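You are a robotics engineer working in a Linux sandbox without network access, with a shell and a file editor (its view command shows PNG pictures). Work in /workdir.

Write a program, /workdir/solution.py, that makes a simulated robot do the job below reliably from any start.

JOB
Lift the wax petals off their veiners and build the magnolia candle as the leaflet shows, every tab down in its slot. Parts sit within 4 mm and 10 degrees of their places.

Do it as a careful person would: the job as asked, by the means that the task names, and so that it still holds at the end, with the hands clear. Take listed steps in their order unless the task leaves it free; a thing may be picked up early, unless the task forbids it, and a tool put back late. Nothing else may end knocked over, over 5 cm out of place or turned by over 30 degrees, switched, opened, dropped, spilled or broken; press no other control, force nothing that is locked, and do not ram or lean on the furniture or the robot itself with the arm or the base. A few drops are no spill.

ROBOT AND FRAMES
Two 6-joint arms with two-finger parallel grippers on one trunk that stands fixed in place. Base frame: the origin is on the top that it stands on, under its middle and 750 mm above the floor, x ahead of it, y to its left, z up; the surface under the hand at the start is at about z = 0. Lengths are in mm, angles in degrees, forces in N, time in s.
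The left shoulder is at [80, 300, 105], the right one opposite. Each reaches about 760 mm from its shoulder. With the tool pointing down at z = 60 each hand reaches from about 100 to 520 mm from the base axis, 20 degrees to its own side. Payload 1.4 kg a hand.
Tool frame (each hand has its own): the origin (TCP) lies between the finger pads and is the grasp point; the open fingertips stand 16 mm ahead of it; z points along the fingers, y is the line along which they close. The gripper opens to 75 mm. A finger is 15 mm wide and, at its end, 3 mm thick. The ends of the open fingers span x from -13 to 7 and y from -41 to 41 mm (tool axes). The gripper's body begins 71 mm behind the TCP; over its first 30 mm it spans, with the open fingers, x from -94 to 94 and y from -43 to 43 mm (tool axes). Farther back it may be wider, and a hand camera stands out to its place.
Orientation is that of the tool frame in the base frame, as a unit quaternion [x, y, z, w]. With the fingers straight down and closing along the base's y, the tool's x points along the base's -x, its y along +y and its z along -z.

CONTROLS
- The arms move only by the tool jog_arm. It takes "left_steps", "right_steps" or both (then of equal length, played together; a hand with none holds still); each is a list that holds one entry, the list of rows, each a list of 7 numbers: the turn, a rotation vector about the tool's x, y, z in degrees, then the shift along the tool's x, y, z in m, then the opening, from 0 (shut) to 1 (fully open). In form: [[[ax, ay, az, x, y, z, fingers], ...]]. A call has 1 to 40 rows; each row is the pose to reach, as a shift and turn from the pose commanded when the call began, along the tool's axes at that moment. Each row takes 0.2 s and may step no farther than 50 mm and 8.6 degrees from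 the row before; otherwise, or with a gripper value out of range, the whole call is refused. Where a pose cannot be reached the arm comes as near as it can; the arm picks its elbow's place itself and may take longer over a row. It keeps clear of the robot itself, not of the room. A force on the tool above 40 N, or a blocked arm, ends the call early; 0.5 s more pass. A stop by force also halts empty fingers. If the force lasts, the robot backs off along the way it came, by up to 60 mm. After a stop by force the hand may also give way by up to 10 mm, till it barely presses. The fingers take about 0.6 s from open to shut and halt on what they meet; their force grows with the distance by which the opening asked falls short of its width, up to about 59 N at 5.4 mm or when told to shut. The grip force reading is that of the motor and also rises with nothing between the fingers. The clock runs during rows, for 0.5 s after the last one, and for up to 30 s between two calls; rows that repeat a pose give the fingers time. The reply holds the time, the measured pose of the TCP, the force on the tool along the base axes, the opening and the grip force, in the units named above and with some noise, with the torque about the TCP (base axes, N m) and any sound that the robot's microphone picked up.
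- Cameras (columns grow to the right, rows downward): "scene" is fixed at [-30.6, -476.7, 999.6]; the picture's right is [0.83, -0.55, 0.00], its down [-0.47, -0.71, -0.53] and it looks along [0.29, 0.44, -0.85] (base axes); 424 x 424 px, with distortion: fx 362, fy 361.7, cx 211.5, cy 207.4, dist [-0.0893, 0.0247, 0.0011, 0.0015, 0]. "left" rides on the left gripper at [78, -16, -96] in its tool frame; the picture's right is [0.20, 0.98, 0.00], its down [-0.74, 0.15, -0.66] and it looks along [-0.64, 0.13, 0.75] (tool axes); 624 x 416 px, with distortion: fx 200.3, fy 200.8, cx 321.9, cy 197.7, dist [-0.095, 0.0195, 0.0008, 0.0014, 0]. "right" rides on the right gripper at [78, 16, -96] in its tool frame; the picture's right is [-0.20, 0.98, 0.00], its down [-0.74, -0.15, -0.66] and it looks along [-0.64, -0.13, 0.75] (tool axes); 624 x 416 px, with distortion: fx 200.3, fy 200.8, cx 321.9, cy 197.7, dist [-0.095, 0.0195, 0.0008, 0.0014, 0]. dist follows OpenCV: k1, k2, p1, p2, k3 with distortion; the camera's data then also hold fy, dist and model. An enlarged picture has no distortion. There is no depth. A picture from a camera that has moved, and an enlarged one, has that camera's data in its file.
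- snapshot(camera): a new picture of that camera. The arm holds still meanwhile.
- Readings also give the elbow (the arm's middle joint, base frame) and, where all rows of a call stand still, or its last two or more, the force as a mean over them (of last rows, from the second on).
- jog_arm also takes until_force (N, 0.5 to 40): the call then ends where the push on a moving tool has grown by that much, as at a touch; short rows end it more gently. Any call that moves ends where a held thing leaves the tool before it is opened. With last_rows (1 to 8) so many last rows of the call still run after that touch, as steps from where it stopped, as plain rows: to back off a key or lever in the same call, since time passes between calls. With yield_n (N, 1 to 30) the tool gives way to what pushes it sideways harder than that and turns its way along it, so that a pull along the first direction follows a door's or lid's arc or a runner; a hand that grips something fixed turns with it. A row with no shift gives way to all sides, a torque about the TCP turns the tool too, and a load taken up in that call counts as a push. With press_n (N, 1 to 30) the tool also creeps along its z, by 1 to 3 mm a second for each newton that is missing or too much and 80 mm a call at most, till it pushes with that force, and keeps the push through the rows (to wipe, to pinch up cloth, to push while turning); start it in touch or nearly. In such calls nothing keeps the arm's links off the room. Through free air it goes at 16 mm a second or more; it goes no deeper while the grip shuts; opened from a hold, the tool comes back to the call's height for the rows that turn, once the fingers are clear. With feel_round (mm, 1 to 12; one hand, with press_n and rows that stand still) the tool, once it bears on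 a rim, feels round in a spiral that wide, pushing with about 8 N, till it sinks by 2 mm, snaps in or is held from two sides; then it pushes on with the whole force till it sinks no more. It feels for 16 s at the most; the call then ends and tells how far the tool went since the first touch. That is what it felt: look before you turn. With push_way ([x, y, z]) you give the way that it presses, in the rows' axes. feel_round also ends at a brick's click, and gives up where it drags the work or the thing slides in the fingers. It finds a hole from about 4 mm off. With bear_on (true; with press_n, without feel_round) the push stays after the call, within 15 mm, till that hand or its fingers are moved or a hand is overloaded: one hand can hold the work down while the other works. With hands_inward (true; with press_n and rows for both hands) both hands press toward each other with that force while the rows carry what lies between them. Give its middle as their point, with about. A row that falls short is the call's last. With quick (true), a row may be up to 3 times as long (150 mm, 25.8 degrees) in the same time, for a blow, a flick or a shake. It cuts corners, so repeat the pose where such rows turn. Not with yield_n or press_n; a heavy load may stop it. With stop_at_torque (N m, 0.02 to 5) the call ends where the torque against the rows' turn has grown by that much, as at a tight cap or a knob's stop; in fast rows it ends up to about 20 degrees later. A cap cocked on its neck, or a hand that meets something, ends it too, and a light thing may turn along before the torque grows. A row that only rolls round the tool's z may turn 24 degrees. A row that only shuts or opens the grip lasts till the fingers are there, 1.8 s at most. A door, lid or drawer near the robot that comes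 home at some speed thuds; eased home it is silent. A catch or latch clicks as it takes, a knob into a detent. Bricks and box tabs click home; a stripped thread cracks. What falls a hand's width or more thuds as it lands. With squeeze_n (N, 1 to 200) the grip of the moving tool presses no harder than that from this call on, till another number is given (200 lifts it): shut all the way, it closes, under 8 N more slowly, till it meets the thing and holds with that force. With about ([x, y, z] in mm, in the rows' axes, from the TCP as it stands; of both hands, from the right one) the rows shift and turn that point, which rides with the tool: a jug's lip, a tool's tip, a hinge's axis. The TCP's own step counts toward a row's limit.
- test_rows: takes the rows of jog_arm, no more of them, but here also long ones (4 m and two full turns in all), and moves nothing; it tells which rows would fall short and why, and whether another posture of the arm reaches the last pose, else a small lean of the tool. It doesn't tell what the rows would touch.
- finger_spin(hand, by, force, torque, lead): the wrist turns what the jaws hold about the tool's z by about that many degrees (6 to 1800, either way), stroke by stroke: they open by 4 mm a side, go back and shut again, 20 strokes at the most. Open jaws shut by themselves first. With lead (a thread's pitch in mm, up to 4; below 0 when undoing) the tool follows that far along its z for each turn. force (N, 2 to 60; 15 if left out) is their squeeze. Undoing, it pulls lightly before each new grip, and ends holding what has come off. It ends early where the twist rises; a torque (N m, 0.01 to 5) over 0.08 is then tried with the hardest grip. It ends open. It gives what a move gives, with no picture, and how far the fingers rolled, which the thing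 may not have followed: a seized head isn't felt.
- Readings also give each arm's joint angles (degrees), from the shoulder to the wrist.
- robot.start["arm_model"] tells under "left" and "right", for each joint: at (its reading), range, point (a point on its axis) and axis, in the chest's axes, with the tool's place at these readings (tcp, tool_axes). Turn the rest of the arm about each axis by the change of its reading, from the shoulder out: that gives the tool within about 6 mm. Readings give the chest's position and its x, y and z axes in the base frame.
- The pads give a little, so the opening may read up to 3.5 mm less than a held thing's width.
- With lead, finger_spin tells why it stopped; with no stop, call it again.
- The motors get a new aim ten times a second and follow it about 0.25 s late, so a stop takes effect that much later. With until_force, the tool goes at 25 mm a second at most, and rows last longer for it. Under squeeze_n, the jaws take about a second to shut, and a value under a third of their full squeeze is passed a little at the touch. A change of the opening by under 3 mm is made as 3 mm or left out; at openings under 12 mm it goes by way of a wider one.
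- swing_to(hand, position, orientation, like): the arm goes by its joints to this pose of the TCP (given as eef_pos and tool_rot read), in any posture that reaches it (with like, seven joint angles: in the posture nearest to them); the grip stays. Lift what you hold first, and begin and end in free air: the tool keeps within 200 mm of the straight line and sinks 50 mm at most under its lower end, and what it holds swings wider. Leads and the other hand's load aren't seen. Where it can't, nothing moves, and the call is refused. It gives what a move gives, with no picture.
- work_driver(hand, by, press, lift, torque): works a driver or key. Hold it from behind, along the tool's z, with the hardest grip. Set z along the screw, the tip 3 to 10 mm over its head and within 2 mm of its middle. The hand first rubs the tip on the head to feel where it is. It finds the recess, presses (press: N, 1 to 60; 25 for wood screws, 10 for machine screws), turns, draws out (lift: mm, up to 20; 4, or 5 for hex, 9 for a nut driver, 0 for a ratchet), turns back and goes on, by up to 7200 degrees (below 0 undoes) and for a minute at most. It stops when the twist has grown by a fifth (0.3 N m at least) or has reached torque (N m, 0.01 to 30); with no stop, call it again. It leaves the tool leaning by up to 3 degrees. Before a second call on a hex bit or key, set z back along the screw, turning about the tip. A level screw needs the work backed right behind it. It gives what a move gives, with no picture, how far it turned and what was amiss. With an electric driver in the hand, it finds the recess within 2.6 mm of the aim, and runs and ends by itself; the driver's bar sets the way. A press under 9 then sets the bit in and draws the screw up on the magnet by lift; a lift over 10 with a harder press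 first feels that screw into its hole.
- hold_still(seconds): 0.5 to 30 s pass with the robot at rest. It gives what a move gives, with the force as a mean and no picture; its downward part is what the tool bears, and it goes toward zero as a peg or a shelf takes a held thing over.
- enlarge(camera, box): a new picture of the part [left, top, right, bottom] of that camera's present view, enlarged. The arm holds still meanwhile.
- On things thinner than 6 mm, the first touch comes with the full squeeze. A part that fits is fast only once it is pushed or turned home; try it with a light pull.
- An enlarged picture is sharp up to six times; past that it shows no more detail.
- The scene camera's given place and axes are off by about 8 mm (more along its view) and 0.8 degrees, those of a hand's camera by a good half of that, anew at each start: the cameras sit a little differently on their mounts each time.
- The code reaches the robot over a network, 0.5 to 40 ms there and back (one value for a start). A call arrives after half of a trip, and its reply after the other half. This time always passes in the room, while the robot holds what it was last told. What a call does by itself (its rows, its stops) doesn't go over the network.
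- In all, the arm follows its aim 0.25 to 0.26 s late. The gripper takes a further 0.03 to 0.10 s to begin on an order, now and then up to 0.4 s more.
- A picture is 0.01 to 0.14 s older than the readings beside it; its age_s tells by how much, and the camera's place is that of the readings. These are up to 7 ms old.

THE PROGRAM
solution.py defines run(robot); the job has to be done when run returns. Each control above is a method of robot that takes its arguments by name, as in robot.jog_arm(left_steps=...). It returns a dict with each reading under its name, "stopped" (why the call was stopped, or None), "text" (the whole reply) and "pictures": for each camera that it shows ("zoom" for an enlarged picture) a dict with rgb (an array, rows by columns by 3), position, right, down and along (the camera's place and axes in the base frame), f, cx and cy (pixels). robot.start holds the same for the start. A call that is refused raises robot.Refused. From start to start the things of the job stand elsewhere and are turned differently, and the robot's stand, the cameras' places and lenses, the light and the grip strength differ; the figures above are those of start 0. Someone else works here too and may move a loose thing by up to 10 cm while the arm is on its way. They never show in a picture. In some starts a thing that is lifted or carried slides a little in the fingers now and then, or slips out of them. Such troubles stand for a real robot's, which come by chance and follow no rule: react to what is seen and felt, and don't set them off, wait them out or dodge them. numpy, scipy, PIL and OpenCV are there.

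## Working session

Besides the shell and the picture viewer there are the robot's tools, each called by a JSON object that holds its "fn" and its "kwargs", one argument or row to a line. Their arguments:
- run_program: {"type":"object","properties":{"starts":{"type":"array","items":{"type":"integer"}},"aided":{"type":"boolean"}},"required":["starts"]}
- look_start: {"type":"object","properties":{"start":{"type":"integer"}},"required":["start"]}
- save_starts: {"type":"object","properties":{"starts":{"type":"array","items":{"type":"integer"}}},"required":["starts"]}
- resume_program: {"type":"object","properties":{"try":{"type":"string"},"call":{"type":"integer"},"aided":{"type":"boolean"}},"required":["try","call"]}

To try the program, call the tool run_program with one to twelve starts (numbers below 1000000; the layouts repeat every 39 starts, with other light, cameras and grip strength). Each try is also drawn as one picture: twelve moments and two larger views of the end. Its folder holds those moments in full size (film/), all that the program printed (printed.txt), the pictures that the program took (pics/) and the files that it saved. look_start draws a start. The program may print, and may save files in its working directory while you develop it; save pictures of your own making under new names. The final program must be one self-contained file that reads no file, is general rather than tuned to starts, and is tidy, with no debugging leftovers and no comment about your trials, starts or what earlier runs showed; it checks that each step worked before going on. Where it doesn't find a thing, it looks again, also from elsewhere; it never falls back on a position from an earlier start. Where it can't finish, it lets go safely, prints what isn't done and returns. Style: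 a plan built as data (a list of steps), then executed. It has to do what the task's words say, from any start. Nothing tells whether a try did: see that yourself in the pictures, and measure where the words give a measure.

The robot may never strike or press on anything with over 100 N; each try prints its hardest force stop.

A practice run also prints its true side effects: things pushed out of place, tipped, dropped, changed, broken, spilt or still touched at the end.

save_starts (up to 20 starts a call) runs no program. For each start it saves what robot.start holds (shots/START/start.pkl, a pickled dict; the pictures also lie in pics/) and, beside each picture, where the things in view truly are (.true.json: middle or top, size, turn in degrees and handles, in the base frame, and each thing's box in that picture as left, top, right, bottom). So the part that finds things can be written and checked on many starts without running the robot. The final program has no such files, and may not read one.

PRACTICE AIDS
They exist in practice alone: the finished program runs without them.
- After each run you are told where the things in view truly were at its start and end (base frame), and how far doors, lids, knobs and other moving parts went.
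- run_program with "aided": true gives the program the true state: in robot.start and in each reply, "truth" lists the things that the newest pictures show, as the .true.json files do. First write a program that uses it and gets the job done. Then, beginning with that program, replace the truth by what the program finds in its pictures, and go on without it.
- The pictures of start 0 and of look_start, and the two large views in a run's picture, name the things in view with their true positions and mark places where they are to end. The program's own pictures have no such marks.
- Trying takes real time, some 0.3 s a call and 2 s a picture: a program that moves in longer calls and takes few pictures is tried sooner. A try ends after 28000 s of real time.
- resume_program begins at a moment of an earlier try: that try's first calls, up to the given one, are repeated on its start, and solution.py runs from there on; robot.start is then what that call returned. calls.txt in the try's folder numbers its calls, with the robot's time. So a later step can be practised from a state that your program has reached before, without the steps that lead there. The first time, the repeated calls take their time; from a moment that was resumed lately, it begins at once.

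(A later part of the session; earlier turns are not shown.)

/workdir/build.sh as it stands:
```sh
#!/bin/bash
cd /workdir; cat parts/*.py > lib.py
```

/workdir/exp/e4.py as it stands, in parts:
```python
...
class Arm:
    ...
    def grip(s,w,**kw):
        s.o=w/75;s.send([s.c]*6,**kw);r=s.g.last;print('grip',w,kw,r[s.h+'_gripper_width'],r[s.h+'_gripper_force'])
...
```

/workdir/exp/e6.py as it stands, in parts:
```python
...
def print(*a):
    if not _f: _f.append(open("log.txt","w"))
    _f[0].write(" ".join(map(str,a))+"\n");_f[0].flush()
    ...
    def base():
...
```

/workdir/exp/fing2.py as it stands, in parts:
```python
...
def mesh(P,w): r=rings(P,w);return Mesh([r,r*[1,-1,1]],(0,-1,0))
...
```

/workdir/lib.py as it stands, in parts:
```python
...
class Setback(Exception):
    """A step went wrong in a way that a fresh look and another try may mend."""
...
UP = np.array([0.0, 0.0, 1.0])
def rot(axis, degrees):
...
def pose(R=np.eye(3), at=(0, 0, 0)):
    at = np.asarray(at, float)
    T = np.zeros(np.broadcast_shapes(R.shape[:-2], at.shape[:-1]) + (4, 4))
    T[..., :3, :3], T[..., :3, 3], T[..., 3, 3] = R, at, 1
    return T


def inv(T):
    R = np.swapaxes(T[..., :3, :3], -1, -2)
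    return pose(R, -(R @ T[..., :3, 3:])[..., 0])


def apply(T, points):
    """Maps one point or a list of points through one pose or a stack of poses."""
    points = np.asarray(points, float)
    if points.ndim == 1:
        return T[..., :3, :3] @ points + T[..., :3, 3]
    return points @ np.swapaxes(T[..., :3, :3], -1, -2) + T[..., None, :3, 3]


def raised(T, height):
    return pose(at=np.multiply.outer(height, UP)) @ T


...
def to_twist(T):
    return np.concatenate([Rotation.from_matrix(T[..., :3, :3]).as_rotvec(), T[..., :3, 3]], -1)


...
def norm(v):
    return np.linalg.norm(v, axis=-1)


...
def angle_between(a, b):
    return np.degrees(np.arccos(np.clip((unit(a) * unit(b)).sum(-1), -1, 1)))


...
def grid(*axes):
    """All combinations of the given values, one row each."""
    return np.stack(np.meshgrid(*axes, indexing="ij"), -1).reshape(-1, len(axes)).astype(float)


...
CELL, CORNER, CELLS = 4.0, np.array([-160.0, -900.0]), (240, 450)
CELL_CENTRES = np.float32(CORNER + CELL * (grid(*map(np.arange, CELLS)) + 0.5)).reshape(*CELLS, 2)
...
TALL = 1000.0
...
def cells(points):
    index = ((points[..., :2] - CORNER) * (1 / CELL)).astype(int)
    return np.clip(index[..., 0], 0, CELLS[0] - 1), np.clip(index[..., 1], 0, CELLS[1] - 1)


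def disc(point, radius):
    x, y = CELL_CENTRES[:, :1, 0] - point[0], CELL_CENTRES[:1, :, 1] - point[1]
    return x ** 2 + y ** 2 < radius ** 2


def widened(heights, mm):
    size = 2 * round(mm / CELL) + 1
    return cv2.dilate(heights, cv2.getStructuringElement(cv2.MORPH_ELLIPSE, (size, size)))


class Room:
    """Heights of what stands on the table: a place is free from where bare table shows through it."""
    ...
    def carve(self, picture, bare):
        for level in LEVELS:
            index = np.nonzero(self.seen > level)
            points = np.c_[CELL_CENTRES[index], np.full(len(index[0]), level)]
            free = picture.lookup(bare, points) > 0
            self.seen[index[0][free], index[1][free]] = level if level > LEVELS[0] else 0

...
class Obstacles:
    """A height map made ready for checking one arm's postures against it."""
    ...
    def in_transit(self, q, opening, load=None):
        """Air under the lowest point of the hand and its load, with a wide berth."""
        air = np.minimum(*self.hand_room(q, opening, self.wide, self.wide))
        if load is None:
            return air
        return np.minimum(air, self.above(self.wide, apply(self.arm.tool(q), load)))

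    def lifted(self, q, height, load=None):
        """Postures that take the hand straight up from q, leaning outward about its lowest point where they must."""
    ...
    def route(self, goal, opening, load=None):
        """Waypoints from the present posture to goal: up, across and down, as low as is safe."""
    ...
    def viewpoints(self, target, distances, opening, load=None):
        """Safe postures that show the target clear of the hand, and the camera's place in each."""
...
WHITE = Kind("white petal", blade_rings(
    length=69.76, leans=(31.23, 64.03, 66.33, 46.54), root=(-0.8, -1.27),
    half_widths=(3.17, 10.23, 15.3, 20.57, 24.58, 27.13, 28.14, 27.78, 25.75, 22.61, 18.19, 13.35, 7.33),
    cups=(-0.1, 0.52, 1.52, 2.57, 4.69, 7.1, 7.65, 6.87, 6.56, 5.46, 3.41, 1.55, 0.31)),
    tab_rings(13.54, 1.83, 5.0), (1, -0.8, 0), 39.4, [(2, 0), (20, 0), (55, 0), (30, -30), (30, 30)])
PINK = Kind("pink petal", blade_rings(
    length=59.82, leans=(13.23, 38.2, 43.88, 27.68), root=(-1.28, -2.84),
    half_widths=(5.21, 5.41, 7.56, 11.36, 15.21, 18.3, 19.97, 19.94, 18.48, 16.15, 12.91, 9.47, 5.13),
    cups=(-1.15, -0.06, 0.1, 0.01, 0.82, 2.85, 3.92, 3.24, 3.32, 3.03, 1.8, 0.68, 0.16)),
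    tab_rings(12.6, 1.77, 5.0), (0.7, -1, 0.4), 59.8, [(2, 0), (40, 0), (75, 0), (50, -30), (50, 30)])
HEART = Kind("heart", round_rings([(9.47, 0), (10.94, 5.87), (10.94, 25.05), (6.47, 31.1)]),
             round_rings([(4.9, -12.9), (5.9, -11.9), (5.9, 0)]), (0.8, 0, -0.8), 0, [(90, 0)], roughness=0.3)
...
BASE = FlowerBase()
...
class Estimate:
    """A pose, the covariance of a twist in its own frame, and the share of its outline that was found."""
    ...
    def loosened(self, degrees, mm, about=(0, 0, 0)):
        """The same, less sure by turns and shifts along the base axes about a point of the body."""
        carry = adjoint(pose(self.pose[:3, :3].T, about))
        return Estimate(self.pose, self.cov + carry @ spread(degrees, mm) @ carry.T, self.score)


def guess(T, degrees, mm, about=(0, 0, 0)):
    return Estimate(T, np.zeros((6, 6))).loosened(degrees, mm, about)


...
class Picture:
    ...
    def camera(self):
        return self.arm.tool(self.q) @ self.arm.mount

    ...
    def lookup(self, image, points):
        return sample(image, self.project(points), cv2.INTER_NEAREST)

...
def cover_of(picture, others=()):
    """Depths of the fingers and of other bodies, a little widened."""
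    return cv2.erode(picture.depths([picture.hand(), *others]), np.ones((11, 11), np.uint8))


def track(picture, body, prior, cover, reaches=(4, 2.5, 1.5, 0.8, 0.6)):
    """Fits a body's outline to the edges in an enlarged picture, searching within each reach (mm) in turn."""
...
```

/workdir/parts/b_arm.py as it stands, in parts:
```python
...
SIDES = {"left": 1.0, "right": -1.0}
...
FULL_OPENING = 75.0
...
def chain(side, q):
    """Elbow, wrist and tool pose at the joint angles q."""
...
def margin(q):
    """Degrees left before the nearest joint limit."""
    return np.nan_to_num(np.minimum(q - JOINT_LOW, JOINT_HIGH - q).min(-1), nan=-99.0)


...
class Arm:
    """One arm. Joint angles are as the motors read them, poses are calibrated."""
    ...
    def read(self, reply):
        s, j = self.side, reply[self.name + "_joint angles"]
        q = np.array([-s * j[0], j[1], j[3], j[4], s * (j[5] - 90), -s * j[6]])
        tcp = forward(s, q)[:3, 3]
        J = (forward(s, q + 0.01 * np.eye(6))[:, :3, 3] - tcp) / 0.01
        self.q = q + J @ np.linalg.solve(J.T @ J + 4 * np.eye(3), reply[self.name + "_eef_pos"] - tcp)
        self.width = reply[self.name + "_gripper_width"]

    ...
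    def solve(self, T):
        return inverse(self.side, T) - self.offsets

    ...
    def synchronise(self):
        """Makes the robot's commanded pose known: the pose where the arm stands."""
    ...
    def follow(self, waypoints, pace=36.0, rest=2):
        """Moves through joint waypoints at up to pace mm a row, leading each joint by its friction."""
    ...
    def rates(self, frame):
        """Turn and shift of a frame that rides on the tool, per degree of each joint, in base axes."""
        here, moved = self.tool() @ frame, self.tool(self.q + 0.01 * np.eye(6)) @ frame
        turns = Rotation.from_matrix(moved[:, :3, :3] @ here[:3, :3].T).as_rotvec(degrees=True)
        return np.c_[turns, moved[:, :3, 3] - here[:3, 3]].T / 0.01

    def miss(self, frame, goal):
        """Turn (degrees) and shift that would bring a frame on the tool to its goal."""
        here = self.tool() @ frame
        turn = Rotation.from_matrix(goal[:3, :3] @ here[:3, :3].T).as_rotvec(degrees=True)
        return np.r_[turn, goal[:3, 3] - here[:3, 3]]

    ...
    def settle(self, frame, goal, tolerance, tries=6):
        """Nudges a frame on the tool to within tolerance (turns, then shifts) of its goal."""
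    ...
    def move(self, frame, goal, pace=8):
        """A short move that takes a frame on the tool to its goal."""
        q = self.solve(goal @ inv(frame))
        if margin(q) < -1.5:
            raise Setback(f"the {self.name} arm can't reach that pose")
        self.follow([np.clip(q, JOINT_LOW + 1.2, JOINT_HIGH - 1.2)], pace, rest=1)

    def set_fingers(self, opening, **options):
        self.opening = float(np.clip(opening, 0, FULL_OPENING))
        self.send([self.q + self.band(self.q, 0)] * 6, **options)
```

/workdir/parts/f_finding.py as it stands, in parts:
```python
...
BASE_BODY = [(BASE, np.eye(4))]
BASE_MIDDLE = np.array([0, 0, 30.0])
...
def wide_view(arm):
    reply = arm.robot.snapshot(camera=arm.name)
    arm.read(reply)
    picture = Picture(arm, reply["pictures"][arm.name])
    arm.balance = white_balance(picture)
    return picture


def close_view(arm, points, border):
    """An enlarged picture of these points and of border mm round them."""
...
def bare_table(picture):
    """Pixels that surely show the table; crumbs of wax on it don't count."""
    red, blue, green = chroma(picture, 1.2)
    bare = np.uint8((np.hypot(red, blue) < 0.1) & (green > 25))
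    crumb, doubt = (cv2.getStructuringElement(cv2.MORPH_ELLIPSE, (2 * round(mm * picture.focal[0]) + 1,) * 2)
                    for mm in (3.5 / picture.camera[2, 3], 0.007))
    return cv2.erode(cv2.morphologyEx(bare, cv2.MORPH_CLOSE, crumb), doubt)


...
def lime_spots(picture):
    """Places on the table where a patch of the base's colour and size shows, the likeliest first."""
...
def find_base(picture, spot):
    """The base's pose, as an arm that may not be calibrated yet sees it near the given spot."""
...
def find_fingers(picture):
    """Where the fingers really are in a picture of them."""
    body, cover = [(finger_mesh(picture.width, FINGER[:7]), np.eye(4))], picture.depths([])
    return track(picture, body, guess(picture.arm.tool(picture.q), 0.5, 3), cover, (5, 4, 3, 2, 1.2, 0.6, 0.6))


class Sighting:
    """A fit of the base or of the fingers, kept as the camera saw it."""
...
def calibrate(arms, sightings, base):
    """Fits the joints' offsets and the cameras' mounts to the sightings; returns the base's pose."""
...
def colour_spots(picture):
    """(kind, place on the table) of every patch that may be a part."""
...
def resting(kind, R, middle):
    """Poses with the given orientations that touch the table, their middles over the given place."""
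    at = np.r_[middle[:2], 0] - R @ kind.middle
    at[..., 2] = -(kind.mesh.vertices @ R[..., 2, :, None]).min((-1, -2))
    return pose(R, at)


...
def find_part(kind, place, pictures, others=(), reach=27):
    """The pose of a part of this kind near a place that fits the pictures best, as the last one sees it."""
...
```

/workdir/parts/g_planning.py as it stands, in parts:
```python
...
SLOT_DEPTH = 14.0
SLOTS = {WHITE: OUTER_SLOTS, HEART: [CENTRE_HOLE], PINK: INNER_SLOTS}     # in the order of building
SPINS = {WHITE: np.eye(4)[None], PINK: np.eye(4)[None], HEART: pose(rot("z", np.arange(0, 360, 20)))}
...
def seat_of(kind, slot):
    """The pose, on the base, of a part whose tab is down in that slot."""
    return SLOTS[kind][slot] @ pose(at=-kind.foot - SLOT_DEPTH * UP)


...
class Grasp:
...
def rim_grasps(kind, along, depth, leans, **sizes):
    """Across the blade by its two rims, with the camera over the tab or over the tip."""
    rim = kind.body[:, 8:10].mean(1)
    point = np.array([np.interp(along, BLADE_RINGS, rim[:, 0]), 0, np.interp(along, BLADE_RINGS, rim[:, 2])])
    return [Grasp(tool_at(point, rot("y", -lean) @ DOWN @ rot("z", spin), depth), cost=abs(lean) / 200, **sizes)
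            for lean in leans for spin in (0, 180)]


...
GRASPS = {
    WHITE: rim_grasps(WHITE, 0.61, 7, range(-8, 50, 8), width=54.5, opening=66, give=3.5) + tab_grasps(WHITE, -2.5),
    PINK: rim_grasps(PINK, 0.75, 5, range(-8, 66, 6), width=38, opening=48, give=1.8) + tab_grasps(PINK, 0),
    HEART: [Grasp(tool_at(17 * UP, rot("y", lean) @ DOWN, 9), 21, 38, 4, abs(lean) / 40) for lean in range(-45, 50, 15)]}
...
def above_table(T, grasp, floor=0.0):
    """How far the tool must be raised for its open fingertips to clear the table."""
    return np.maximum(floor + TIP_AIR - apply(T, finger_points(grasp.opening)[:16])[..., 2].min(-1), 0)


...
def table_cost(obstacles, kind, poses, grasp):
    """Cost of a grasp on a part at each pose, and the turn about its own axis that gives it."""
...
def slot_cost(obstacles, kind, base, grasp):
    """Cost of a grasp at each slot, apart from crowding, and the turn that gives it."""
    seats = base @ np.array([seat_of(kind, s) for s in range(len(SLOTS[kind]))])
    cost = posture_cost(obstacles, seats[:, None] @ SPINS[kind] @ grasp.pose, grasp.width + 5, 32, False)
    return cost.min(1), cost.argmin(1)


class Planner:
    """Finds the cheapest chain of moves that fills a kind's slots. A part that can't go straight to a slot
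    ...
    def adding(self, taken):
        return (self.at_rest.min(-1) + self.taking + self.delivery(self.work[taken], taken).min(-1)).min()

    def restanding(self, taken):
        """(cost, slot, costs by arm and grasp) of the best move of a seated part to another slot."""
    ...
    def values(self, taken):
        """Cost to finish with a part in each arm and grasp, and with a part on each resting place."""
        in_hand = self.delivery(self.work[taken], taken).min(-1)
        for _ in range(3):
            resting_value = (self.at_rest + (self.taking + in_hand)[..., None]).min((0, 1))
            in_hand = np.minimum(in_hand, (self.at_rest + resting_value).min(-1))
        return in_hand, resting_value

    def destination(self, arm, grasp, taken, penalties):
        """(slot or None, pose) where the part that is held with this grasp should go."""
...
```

View /workdir/v/t6.png

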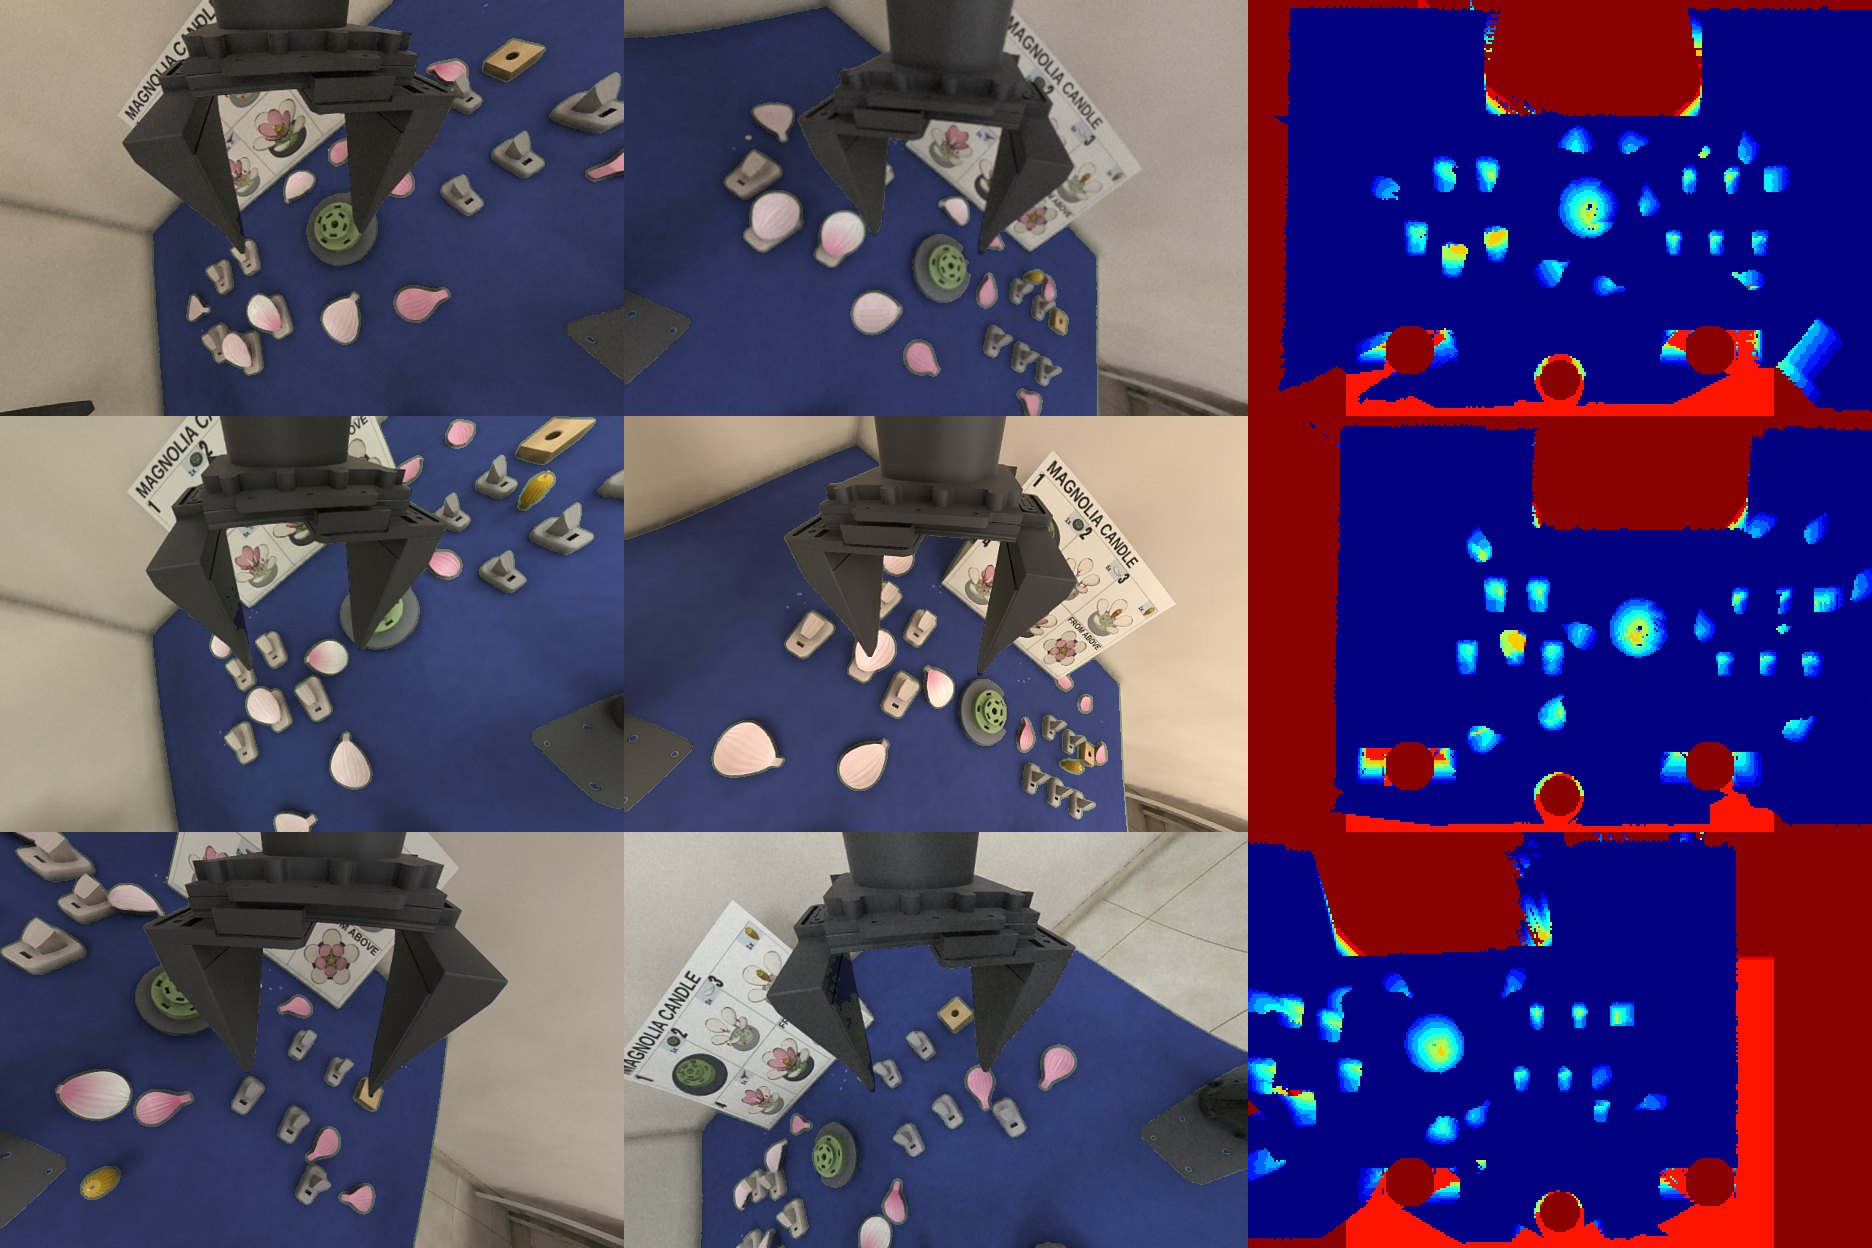

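```bash
cd /workdir && python3 - <<'E'
p='parts/f_finding.py';s=open(p).read()
s=s.replace("""    bare = np.uint8((np.hypot(red, blue) < 0.1) & (green > 25))
""","""    bare = cv2.medianBlur(np.uint8((np.hypot(red, blue) < 0.1) & (green > 25) & (cover_of(picture) > 1000)), 5)
""")
open(p,'w').write(s)
p='parts/g_planning.py';s=open(p).read()
s=s.replace("PINK: rim_grasps(PINK, 0.75, 5, range(-8, 66, 6), width=38, opening=48, give=1.8)","PINK: rim_grasps(PINK, 0.75, 4, range(-8, 66, 6), width=38, opening=48, give=1.5)")
open(p,'w').write(s)
E
cat > parts/h_workshop.py <<'E'


# ---------------------------------------------------------------- knowing the workplace

FOLDED = np.array([0, -25, 100, 84, 0, 0.0])
GOOD_FIT = {WHITE: 0.58, PINK: 0.58, HEART: 0.45}
BASE_TIERS = ((64, 14), (42, 28), (26, 36))


@dataclass(eq=False)
class Part:
    kind: Kind
    estimate: Estimate          # in the robot's frame while loose, in the flower base's once in a slot
    slot: int = None
    inspected: bool = False
    failures: int = 0

    @property
    def middle(self):
        return apply(self.estimate.pose, self.kind.middle)


def stamp(heights, kind, T):
    points = apply(T, np.r_[kind.skin, kind.tab.reshape(-1, 3), kind.tab.mean(1)])
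    np.maximum.at(heights, cells(points), np.maximum(points[:, 2], 1))
    return heights


class Workplace:
    """What is known of the table, and the ways to learn more. One arm works while the other is folded away."""

    def __init__(self, robot):
        self.arms = [Arm(robot, name) for name in SIDES]
        self.arm, self.room, self.base = self.arms[0], Room(), None
        self.parts, self.sightings, self.blanks, self.searches = [], [], [], 0
        self.parking = {arm: FOLDED for arm in self.arms}

    def loose(self, kind=None):
        return [part for part in self.parts if part.slot is None and kind in (None, part.kind)]

    def seated(self, kind=None):
        return [part for part in self.parts if part.slot is not None and kind in (None, part.kind)]

    def missing(self, kind):
        return len(SLOTS[kind]) - sum(part.kind is kind for part in self.parts)

    def placed(self, part):
        return part.estimate.pose if part.slot is None else self.base @ part.estimate.pose

    def bodies(self, but=None):
        return [(part.kind.mesh, self.placed(part)) for part in self.parts if part is not but]

    def obstacles(self, arm, without=()):
        heights = self.room.heights()
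        for radius, height in BASE_TIERS if self.base is not None else ():
            tier = disc(self.base[:3, 3], radius)
            heights[tier] = np.maximum(heights[tier], height)
        for part in self.parts:
            if part not in without:
                stamp(heights, part.kind, self.placed(part))
        other, = (a for a in self.arms if a is not arm)
        elbow, wrist, tool = chain(other.side, self.parking[other])
        for point, radius in ((elbow, 55), (wrist, 75), (tool[:3, 3], 70)):
            heights[disc(point, radius)] = TALL
        return Obstacles(arm, heights)

    def travel(self, q, load=None):
        arm = self.arm
        arm.follow(self.obstacles(arm).route(q, max(arm.opening, arm.width), load))

    def park(self):
        """Folds the working arm, as far to its own side as there is room."""
        arm, obstacles = self.arm, self.obstacles(self.arm)
        postures = FOLDED + np.outer([0, 30, 50, 70], [arm.side, 0, 0, 0, 0, 0])
        free = np.minimum.accumulate(obstacles.in_transit(postures, FULL_OPENING)) > 30
        self.parking[arm] = postures[max(free.sum() - 1, 0)]
        if abs(arm.q - self.parking[arm]).max() > 3:
            self.travel(self.parking[arm])

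    def use(self, arm):
        if arm is not self.arm:
            self.park()
            self.arm = arm

    def fold_arms(self):
        for arm in self.arms:
            arm.synchronise()
            wide_view(arm)
            arm.follow(self.obstacles(arm).lifted(arm.q, 70) + [FOLDED])

    def view(self, target, distances, aside=(0, 0), arms=None):
        """Brings a hand's camera over the target, or that far aside of it, as nearly as can be."""
        options = []
        for arm in arms or self.arms:
            q, eyes = self.obstacles(arm).viewpoints(target, distances, FULL_OPENING)
            cost = angle_between(eyes - target, np.r_[aside, distances[0]]) / 4 + abs(q - arm.q).max(1) / 100
            cost += 1.5 * (arm is not self.arm) + np.maximum(abs(q[:, 0]) - 60, 0) / 20
            options += [(cost[k], arm, q[k]) for k in np.argsort(cost)[:3]]
        for _, arm, q in sorted(options, key=lambda option: option[0]):
            try:
                self.use(arm)
                arm.opening = FULL_OPENING
                return self.travel(q)
            except Setback:
                continue
        raise Setback("no camera can be brought over that place")

    def sight_base(self, expected):
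        """Looks for the base from here, first where it is expected; says whether it was seen."""
        arm = self.arm
        for spots in (lambda: expected, lambda: lime_spots(wide_view(arm))[:3]):
            for spot in spots():
                picture = close_view(arm, spot, 80)
                fit = find_base(picture, spot)
                if fit.score > 0.58 and angle_between(fit.pose[:3, 2], UP) < 14 and abs(fit.pose[2, 3]) < 50:
                    self.sightings.append(Sighting(picture, fit, True))
                    self.base = calibrate(self.arms, self.sightings, fit.pose if self.base is None else self.base)
                    return True
        return False

    def locate_base(self):
        for x, y in itertools.product((320, 230, 400), (80, -80, 240, -240)):
            self.view(np.array([x, y, 0.0]), (330, 400), arms=[self.arms[y < 0]])
            if self.sight_base([]):
                return self.arms.sort(key=lambda arm: -arm.side * self.base[1, 3])
        raise Setback("the flower base is nowhere to be seen")

    def calibrate_arm(self, which):
        """Shows the base to one arm's camera from postures as unlike as can be, and the fingers too."""
        arm, middle = self.arms[which], apply(self.base, BASE_MIDDLE)
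        self.use(arm)
        q, eyes = self.obstacles(arm).viewpoints(middle, (170, 230, 300, 400), FULL_OPENING)
        usable = (angle_between(eyes - middle, UP) < 50) & (abs(q[:, 0]) < 88)
        q, appeal = q[usable], -norm(eyes - middle)[usable] / 6
        novelty, seen = -norm(q[:, 3:] - [60, 0, 0]), 0
        for attempt in range(14):
            posture = q[(novelty + appeal).argmax()]
            unlike = norm((q - posture) * [2, 1.5, 1.5, 1.5, 1, 0.4])
            novelty = np.minimum(novelty, unlike) if attempt else unlike
            try:
                self.travel(posture)
            except Setback:
                continue
            if self.sight_base([apply(self.base, BASE_MIDDLE)]):
                seen += 1
                self.sight_fingers({1: [30], 3: [55], 5: [FULL_OPENING]}.get(seen, []))
            if seen == 8:
                break
        if seen < 4:
            raise Setback(f"the {arm.name} arm has seen too little of the flower base")

    def sight_fingers(self, openings):
        arm = self.arm
        for opening in openings:
            arm.set_fingers(opening)
            picture = close_view(arm, apply(arm.tool(), [0, 0, -5]), 50)
            fit = find_fingers(picture)
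            if fit.score > 0.5:
                self.sightings.append(Sighting(picture, fit, False))
                self.base = calibrate(self.arms, self.sightings, self.base)
        arm.opening = FULL_OPENING

    def survey(self, which):
        """Maps one arm's half of the table, working outward from the base."""
        arm, (x, y) = self.arms[which], self.base[:2, 3]
        self.room.seen[disc((x, y), 72)] = 0
        for row, across in enumerate(a for a in np.arange(-400, 401, 160) * arm.side if (y + a) * arm.side > -50):
            for along in (-140, 120)[::(-1) ** row]:
                self.scan(np.array([x + along, y + across, 0]), arms=[arm])

    def search(self, kind):
        """Looks the table over again, from other places each time, until no part of this kind is missing."""
        self.blanks, self.searches = [], self.searches + 1
        aside = rot("z", 137 * self.searches)[:2, 0] * 70
        targets = list(self.base[:3, 3] + grid([-150, 0, 130], np.arange(-480, 481, 160), [0]))
        while targets and self.missing(kind):
            here = self.arm.tool()[:3, 3]
            self.scan(targets.pop(int(norm(np.array(targets) - here).argmin())), aside)

    def scan(self, target, aside=(0, 0), arms=None):
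        """Maps what shows round a target, and looks closely at each patch of colour that isn't accounted for."""
        try:
            self.view(target, (280, 340), aside, arms)
        except Setback:
            return
        picture = wide_view(self.arm)
        self.room.carve(picture, bare_table(picture))
        eye, spots = picture.camera[:3, 3], colour_spots(picture)
        for kind, place in sorted(spots, key=lambda spot: list(SLOTS).index(spot[0])):
            kinds = [k for k in {kind, WHITE if kind is PINK else kind} if self.missing(k)]
            known = picture.lookup(cover_of(picture, self.bodies() + [(BASE, self.base)]), place) < 1000
            tried = sum(norm(blank - place) < 25 for blank in self.blanks)
            if kinds and not known and tried < 2 and angle_between(eye - place, UP) < 42:
                if not self.identify(kinds, place):
                    self.blanks.append(place)

    def identify(self, kinds, place):
        picture = close_view(self.arm, place, 60)
        self.room.carve(picture, bare_table(picture))
        fits = [Part(kind, find_part(kind, place, [picture], self.bodies())) for kind in kinds]
        part = max(fits, key=lambda part: part.estimate.score)
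        apart = all(norm(apply(self.placed(p), p.kind.middle) - part.middle) > 16 for p in self.parts)
        if part.estimate.score > GOOD_FIT[part.kind] and part.middle[2] < 75 and apart:
            self.parts.append(part)
            return True
        return False

    def measure(self, part, degrees, mm):
        """Fits a loose part anew from here, allowing for that much error; says whether it was found."""
        kind, prior = part.kind, part.estimate.loosened(degrees, mm, part.kind.middle)
        picture = close_view(self.arm, apply(prior.pose, kind.mesh.vertices), 14)
        fit = track(picture, kind.whole, prior, cover_of(picture, self.bodies(part)), search_steps(mm))
        if fit.score > GOOD_FIT[kind] - 0.1:
            part.estimate = fit
        return fit.score > GOOD_FIT[kind] - 0.1

    def inspect(self, part):
        """Looks straight down on a loose part, for its pose and the room round it; forgets it if it isn't there."""
        kind, place = part.kind, part.middle
        self.view(place, (170, 220, 290))
        picture = close_view(self.arm, place, 75)
        self.room.carve(picture, bare_table(picture))
        others = self.bodies(part)
        fits = [track(picture, kind.whole, part.estimate.loosened(3, 3, kind.middle), cover_of(picture, others),
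                      search_steps(3)), find_part(kind, place, [picture], others)]
        part.estimate = max(fits, key=lambda fit: fit.score)
        if part.estimate.score < GOOD_FIT[kind] - 0.05:
            self.parts.remove(part)
            return self.scan(place)
        footprint = stamp(np.zeros(CELLS, np.float32), kind, part.estimate.pose)
        self.room.seen[widened(footprint, 4) > 0] = 0
        part.inspected = True


def search_steps(mm):
    """Reaches for tracking something that may be about that far from where it is expected."""
    return (6, 5, 4, 2.5, 1.5, 0.8, 0.6, 0.6) if mm > 2 else (3, 2.5, 1.5, 0.8, 0.6, 0.6)
E
cat > parts/i_building.py <<'E'


# ---------------------------------------------------------------- handling the parts

SQUEEZE = 12.0
HOVER = 28.0


def seating_error(kind, slot, T):
    """How far a part at T on the base stands above its seat, and lies off it in mm and in degrees."""
    seat = seat_of(kind, slot)
    error = inv(seat) @ T
    turn = angle_between(error[:3, 2], UP) if kind is HEART else np.degrees(norm(to_twist(error)[:3]))
    foot, middle = (apply(error, point) - point for point in (kind.foot, kind.middle))
    return foot[2], norm(middle), turn


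def sits_well(part):
    height, shift, turn = seating_error(part.kind, part.slot, part.estimate.pose)
    return height < 2 and shift < 3.2 and turn < 7.5


class Builder(Workplace):
    """Takes parts, carries them and seats them."""

    def __init__(self, robot):
        super().__init__(robot)
        self.held = self.grasp = self.grip = self.planner = None
        self.slot_failures = {}

    def taken(self, kind):
        return frozenset(part.slot for part in self.seated(kind))

    def load(self):
        return apply(self.grip.pose, self.held.kind.mesh.vertices[::3])

    def resting_places(self, kind):
        """Poses in which a part could be set down, on open table within reach."""
        heights = self.obstacles(self.arm).heights
        heights[disc(self.base[:3, 3], 90)] = TALL
        room = cv2.distanceTransform(np.uint8(heights == 0), cv2.DIST_L2, 5) * CELL
        spots, appeal = [], np.minimum(room, 70) - norm(CELL_CENTRES - self.base[:2, 3]) / 10
        appeal[(room < 48) | (CELL_CENTRES[..., 0] < 130)] = -np.inf
        while len(spots) < 12 and appeal.max() > -np.inf:
            spots.append(CELL_CENTRES.reshape(-1, 2)[appeal.argmax()])
            appeal[disc(spots[-1], 70)] = -np.inf
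        R = rot("z", np.arange(0, 360, 30 * len(SPINS[kind]))) @ rot("y", kind.rest_tilt)
        return np.concatenate([resting(kind, R, spot) for spot in spots])

    def replan(self, kind):
        self.planner = Planner(kind, self.base, self.resting_places(kind),
                               {arm: self.obstacles(arm) for arm in self.arms},
                               {arm: self.obstacles(arm, self.seated()) for arm in self.arms})

    def choose(self, kind):
        """The part to move next, with the arm, the grasp and the turn about the part's axis for it."""
        planner, taken, grasps = self.planner, self.taken(kind), GRASPS[kind]
        switching = np.array([[0.3 * (arm is not self.arm)] for arm in self.arms])
        for part in self.seated(kind):
            if not sits_well(part):
                work = planner.work[taken - {part.slot}][..., part.slot]
                return self.choose_seated(part, work + planner.taking + switching)
        cost, slot, costs = planner.restanding(taken)
        if cost < planner.adding(taken) - 0.01:
            return self.choose_seated(next(p for p in self.seated(kind) if p.slot == slot), costs + switching)
        onward, options = planner.taking + np.minimum(planner.values(taken)[0], 400) + switching, []
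        for part in self.loose(kind):
            for a, arm in enumerate(self.arms):
                obstacles = self.obstacles(arm, [part])
                for g, grasp in enumerate(grasps):
                    cost, spin = table_cost(obstacles, kind, part.estimate.pose[None], grasp)
                    options.append((cost[0] + onward[a, g] + 2 * part.failures, part, arm, grasp, SPINS[kind][spin[0]]))
        cost, *choice = min(options, key=lambda option: option[0], default=[np.inf])
        if cost == np.inf:
            for part in self.loose(kind):
                part.inspected = False
            raise Setback(f"no {kind.name} can be taken")
        return choice

    def choose_seated(self, part, costs):
        if costs.min() == np.inf:
            raise Setback(f"the {part.kind.name} in slot {part.slot} can't be reached")
        a, g = np.unravel_index(costs.argmin(), costs.shape)
        arm, grasp = self.arms[a], GRASPS[part.kind][g]
        spins = slot_cost(self.planner.flower_maps[arm], part.kind, self.base, grasp)[1]
        return part, arm, grasp, SPINS[part.kind][spins[part.slot]]

    def fetch(self, kind):
        for _ in range(8):
            if self.missing(kind):
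                self.search(kind)
            for part in [part for part in self.loose(kind) if not part.inspected]:
                self.inspect(part)
            if all(part.inspected for part in self.loose(kind)):
                break
        self.replan(kind)
        part, arm, grasp, spin = self.choose(kind)
        self.use(arm)
        part.failures += 1
        if part.slot is None:
            self.pick_up(part, grasp, spin)
        else:
            self.draw_out(part, grasp, spin)
        part.failures = 0

    def pick_up(self, part, grasp, spin):
        arm, kind = self.arm, part.kind

        def tool(height):
            T = part.estimate.pose
            floor = min(apply(T, kind.mesh.vertices)[:, 2].min(), 3)
            return raised(T @ spin @ grasp.pose, height + above_table(T @ spin @ grasp.pose, grasp, floor))

        arm.opening, part.inspected = grasp.opening, False
        self.travel(self.posture(tool(HOVER)))
        for height, degrees, mm in ((9, 2, 3), (0, 0.4, 0.7)):
            if not self.measure(part, degrees, mm):
                raise Setback(f"the {kind.name} isn't where it was")
            arm.move(np.eye(4), tool(height))
        arm.settle(np.eye(4), tool(0), [2, 2, 2, 1.2, 1.2, 0.7])
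        self.close_on(part, grasp, part.estimate.pose)

    def draw_out(self, part, grasp, spin):
        arm = self.arm
        arm.opening = grasp.width + 7
        flower = guess(self.base, 1, 2.5, BASE_MIDDLE)
        self.travel(self.posture(raised(self.placed(part) @ spin @ grasp.pose, HOVER)))
        for height in (12, 4, 0):
            flower = self.see_flower(flower, apply(flower.pose @ part.estimate.pose, part.kind.mesh.vertices))[0]
            goal = raised(flower.pose @ part.estimate.pose @ spin @ grasp.pose, height)
            arm.move(np.eye(4), goal)
            arm.settle(np.eye(4), goal, [1.5, 1.5, 1.5, 0.7, 0.7, 1])
        self.close_on(part, grasp, flower.pose @ part.estimate.pose)

    def posture(self, tool):
        q = self.arm.solve(tool)
        if margin(q) < 0:
            raise Setback(f"the {self.arm.name} arm can't reach that pose")
        return q

    def close_on(self, part, grasp, T):
        """Shuts the fingers on a part at T, lifts it and measures how it is held."""
        arm = self.arm
        self.grasp, self.grip = grasp, guess(inv(arm.tool()) @ T, 2, 1.5, part.kind.middle)
        arm.set_fingers(0, squeeze_n=SQUEEZE)
        if not -5 < arm.width - grasp.width < 3:
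            raise Setback(f"the fingers missed the {part.kind.name}")
        self.parts.remove(part)
        self.held = part
        arm.follow(self.obstacles(arm).lifted(arm.q, HOVER, self.load()), pace=7)
        self.see_held(close_view(arm, apply(arm.tool(), self.load()), 14), part.kind.mesh, 6, self.bodies())

    def see_held(self, picture, mesh, degrees, others=()):
        """Measures the held part, which may have swung between the pads by about that much."""
        arm, kind = self.arm, self.held.kind
        if arm.width < self.grasp.width - 8:
            raise Setback(f"the {kind.name} has slipped from the fingers")
        cover, best = cover_of(picture, others), None
        for swing in (0, -12, 12, -25, 25):
            prior = Estimate(pose(rot("y", swing)) @ self.grip.pose, self.grip.cov)
            prior = prior.loosened([degrees / 2, degrees, degrees / 2], degrees / 4 + abs(swing) / 4,
                                   inv(prior.pose)[:3, 3])
            fit = track(picture, [(mesh, np.eye(4))], Estimate(arm.tool() @ prior.pose, prior.cov), cover,
                        search_steps(degrees + abs(swing)))
            best = fit if best is None or fit.score > best.score + 0.05 else best
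            if best.score > 0.6:
                break
        if best.score < 0.3:
            raise Setback(f"the {kind.name} can't be made out between the fingers")
        self.grip = Estimate(inv(arm.tool()) @ best.pose, best.cov, best.score)

    def see_flower(self, flower, also):
        """Measures the base by its own edges and by the parts in it, in a picture that also shows these points."""
        arm = self.arm
        rim = apply(flower.pose, rot("z", np.arange(0, 360, 45))[:, :, 0] * 50 + BASE_MIDDLE)
        picture = close_view(arm, np.r_[rim, also], 8)
        body = BASE_BODY + [(part.kind.crown, part.estimate.pose) for part in self.seated()]
        held = [(self.held.kind.mesh, arm.tool() @ self.grip.pose)] if self.held else []
        fit = track(picture, body, flower.loosened(0.4, 1, BASE_MIDDLE), cover_of(picture, held),
                    search_steps(3 * (flower.score == 0)))
        if fit.score < 0.3:
            raise Setback("the flower can't be made out")
        return fit, picture

    def deliver(self):
        kind = self.held.kind
        grasp = Grasp(inv(self.grip.pose), self.arm.width, self.grasp.opening, 8, 0, self.grasp.for_slots)
        penalties = [1.5 * self.slot_failures.get((kind, slot), 0) for slot in self.planner.slots]
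        slot, goal = self.planner.destination(self.arm, grasp, self.taken(kind), penalties)
        if slot is None:
            return self.set_down(goal, grasp)
        self.slot_failures[kind, slot] = self.slot_failures.get((kind, slot), 0) + 1
        self.insert(slot, inv(self.base) @ goal)
        self.slot_failures[kind, slot] -= 1

    def set_down(self, goal, grasp):
        arm, part = self.arm, self.held
        tool = raised(goal @ grasp.pose, max(1.0, above_table(goal @ grasp.pose, grasp)))
        self.travel(self.posture(raised(tool, 20)), self.load())
        arm.move(np.eye(4), tool, pace=6)
        arm.settle(np.eye(4), tool, [3, 3, 3, 3, 3, 0.8], tries=3)
        self.let_go(grasp.opening, guess(goal, 8, 4, part.kind.middle), None)

    def let_go(self, opening, estimate, slot):
        arm, part = self.arm, self.held
        self.held, part.estimate, part.slot = None, estimate, slot
        self.parts.append(part)
        arm.set_fingers(opening)
        arm.follow(self.obstacles(arm).lifted(arm.q, HOVER), pace=7)

    def insert(self, slot, seat):
        """Lines the tab up over the slot by sight, enters it, and pushes it to the bottom."""
        arm, part, kind = self.arm, self.held, self.held.kind
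        flower = guess(self.base, 1, 2.5, BASE_MIDDLE)
        foot = lambda: self.grip.pose @ pose(at=kind.foot)
        over_mouth = lambda height: raised(flower.pose @ seat @ pose(at=kind.foot), SLOT_DEPTH + height)
        height = lambda: (inv(over_mouth(0)) @ arm.tool() @ foot())[2, 3]

        def look(mesh):
            nonlocal flower
            flower, picture = self.see_flower(flower, apply(arm.tool(), self.load()))
            self.see_held(picture, mesh, 2, [(p.kind.crown, flower.pose @ p.estimate.pose) for p in self.seated()])

        def entry():
            """The tab enters by a swing of the shoulder alone: where that starts, and its degrees per mm."""
            rate = arm.rates(foot())[3:, 1]
            return pose(at=rate * np.clip(height(), 2.5, 5) / rate[2]) @ over_mouth(0), -1 / rate[2]

        q = self.posture(over_mouth(16) @ inv(foot()))
        self.travel(([q] + self.obstacles(arm).lifted(q, 40 * bool(self.seated()), self.load()))[-1], self.load())
        for above in (16, 4)[not self.seated():]:
            look(kind.mesh)
            arm.move(foot(), over_mouth(above))
        tolerance = np.array([1.5, 1.5, 2, 0.45, 0.45, 1.2])
        for attempt in range(5):
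            look(kind.mesh)
            if (abs(arm.miss(foot(), entry()[0])) <= tolerance * (1.3 + 0.2 * attempt)).all():
                break
            arm.settle(foot(), entry()[0], tolerance)
        arm.follow([arm.q + np.eye(6)[1] * entry()[1] * (height() + 4)], pace=3, rest=1)
        look(kind.crown)
        if height() > -1.8:
            raise Setback(f"the {kind.name} didn't enter its slot")
        for beyond in (1, 1.5, 2.5, 3.5):
            arm.move(foot(), over_mouth(-SLOT_DEPTH - beyond), pace=3)
            look(kind.crown)
            if height() < 0.8 - SLOT_DEPTH:
                break
        else:
            raise Setback(f"the {kind.name} won't go down in its slot")
        held_at = Estimate(inv(flower.pose) @ arm.tool() @ self.grip.pose, self.grip.cov)
        self.let_go(arm.width + 6, held_at, slot)
        self.check_seated(flower, [part])

    def check_seated(self, flower, parts):
        """Measures how these parts stand on the base."""
        points = np.concatenate([apply(flower.pose @ p.estimate.pose, p.kind.mesh.vertices) for p in parts])
        flower, picture = self.see_flower(flower, points)
        for part in parts:
            others = [(p.kind.crown, flower.pose @ p.estimate.pose) for p in self.seated() if p is not part]
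            prior = guess(flower.pose @ part.estimate.pose, 2, 0.7, part.kind.foot)
            fit = track(picture, [(part.kind.crown, np.eye(4))], prior, cover_of(picture, others), search_steps(3))
            part.estimate = Estimate(inv(flower.pose) @ fit.pose, fit.cov, fit.score)

    def seat(self, kind, count):
        """Moves parts of this kind until that many of them sit well in their slots."""
        for _ in range(8):
            if not self.held and len(self.seated(kind)) >= count and all(map(sits_well, self.seated(kind))):
                return
            if not self.held:
                self.fetch(kind)
            self.deliver()
        raise Setback(f"the {kind.name} is still not seated")

    def back_off(self):
        """After a setback: gives up a hold that has failed, and takes the hand up into free air."""
        arm = self.arm
        if self.held and arm.width < self.grasp.width - 8:
            self.held = None
        if not self.held and arm.opening == 0:
            arm.set_fingers(self.grasp.opening)
        arm.follow(self.obstacles(arm).lifted(arm.q, HOVER, self.load() if self.held else None), pace=10)

    def clear_hands(self):
        if self.held:
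            self.replan(self.held.kind)
            grasp = Grasp(inv(self.grip.pose), self.arm.width, self.grasp.opening, 20, 0, False)
            self.set_down(self.planner.destination(self.arm, grasp, self.taken(self.held.kind), [0] * 5)[1], grasp)
        self.park()


# ---------------------------------------------------------------- the plan

@dataclass
class Step:
    name: str
    action: object
    arguments: tuple = ()
    tries: int = 3


PLAN = [
    Step("fold the arms out of the way", Builder.fold_arms),
    Step("find the flower base", Builder.locate_base),
    Step("calibrate the nearer arm", Builder.calibrate_arm, (0,)),
    Step("calibrate the farther arm", Builder.calibrate_arm, (1,)),
    Step("survey the farther arm's side", Builder.survey, (1,)),
    Step("survey the nearer arm's side", Builder.survey, (0,)),
    *[Step(f"seat {kind.name} {count} of {len(slots)}", Builder.seat, (kind, count), tries=10)
      for kind, slots in SLOTS.items() for count in range(1, len(slots) + 1)],
    Step("take the hands clear", Builder.clear_hands),
]


def carry_out(builder, step):
    """Tries a step until it works; says whether it did."""
    for attempt in range(step.tries):
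        try:
            if attempt:
                builder.back_off()
            step.action(builder, *step.arguments)
            return True
        except Setback as setback:
            print(f"{step.name}: {setback}")
    return False


def run(robot):
    builder = Builder(robot)
    for done, step in enumerate(PLAN):
        if not carry_out(builder, step):
            carry_out(builder, Step("back off", Builder.back_off))
            carry_out(builder, PLAN[-1])
            print("Not done: " + "; ".join(step.name for step in PLAN[done:-1]))
            return
    print("The magnolia candle is built.")
E
./build.sh; python3 -c "import lib"; python3 - <<'E'
import pickle,json
s=pickle.load(open('/workdir/shots/0/start.pkl','rb'))
print(s.keys());print({k:v for k,v in s['pictures']['left'].items() if k!='rgb'})
print(open('/workdir/runs/012_start3/pics/011_zoom.json').read())
E
```

```text
dict_keys(['stopped', 'text', 'time_s', 'left_eef_pos', 'left_tool_rot', 'left_wrist_force', 'left_moment', 'left_gripper_width', 'left_gripper_force', 'left_joint angles', 'left_elbow', 'right_eef_pos', 'right_tool_rot', 'right_wrist_force', 'right_moment', 'right_gripper_width', 'right_gripper_force', 'right_joint angles', 'right_elbow', 'chest position', 'chest axes', 'pictures', 'arm_model'])
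{'position': array([319.6, 278.3, 223.3]), 'right': array([-0.2058,  0.9785, -0.0108]), 'down': array([0.7396, 0.1627, 0.6531]), 'along': array([ 0.6408,  0.1265, -0.7572]), 'f': 200.3, 'cx': 321.9, 'cy': 197.7, 'fy': 200.8, 'dist': array([-0.095 ,  0.0195,  0.0008,  0.0014,  0.    ]), 'model': 'radial', 'age_s': 0.026}
{"position": [337.8, -109.4, 328.6], "right": [0.8502, 0.1713, 0.4978], "down": [0.0627, -0.9718, 0.2273], "along": [0.5226, -0.1621, -0.837], "f": 575.2, "cx": 676.7, "cy": 513.7, "age_s": 0.038}
```

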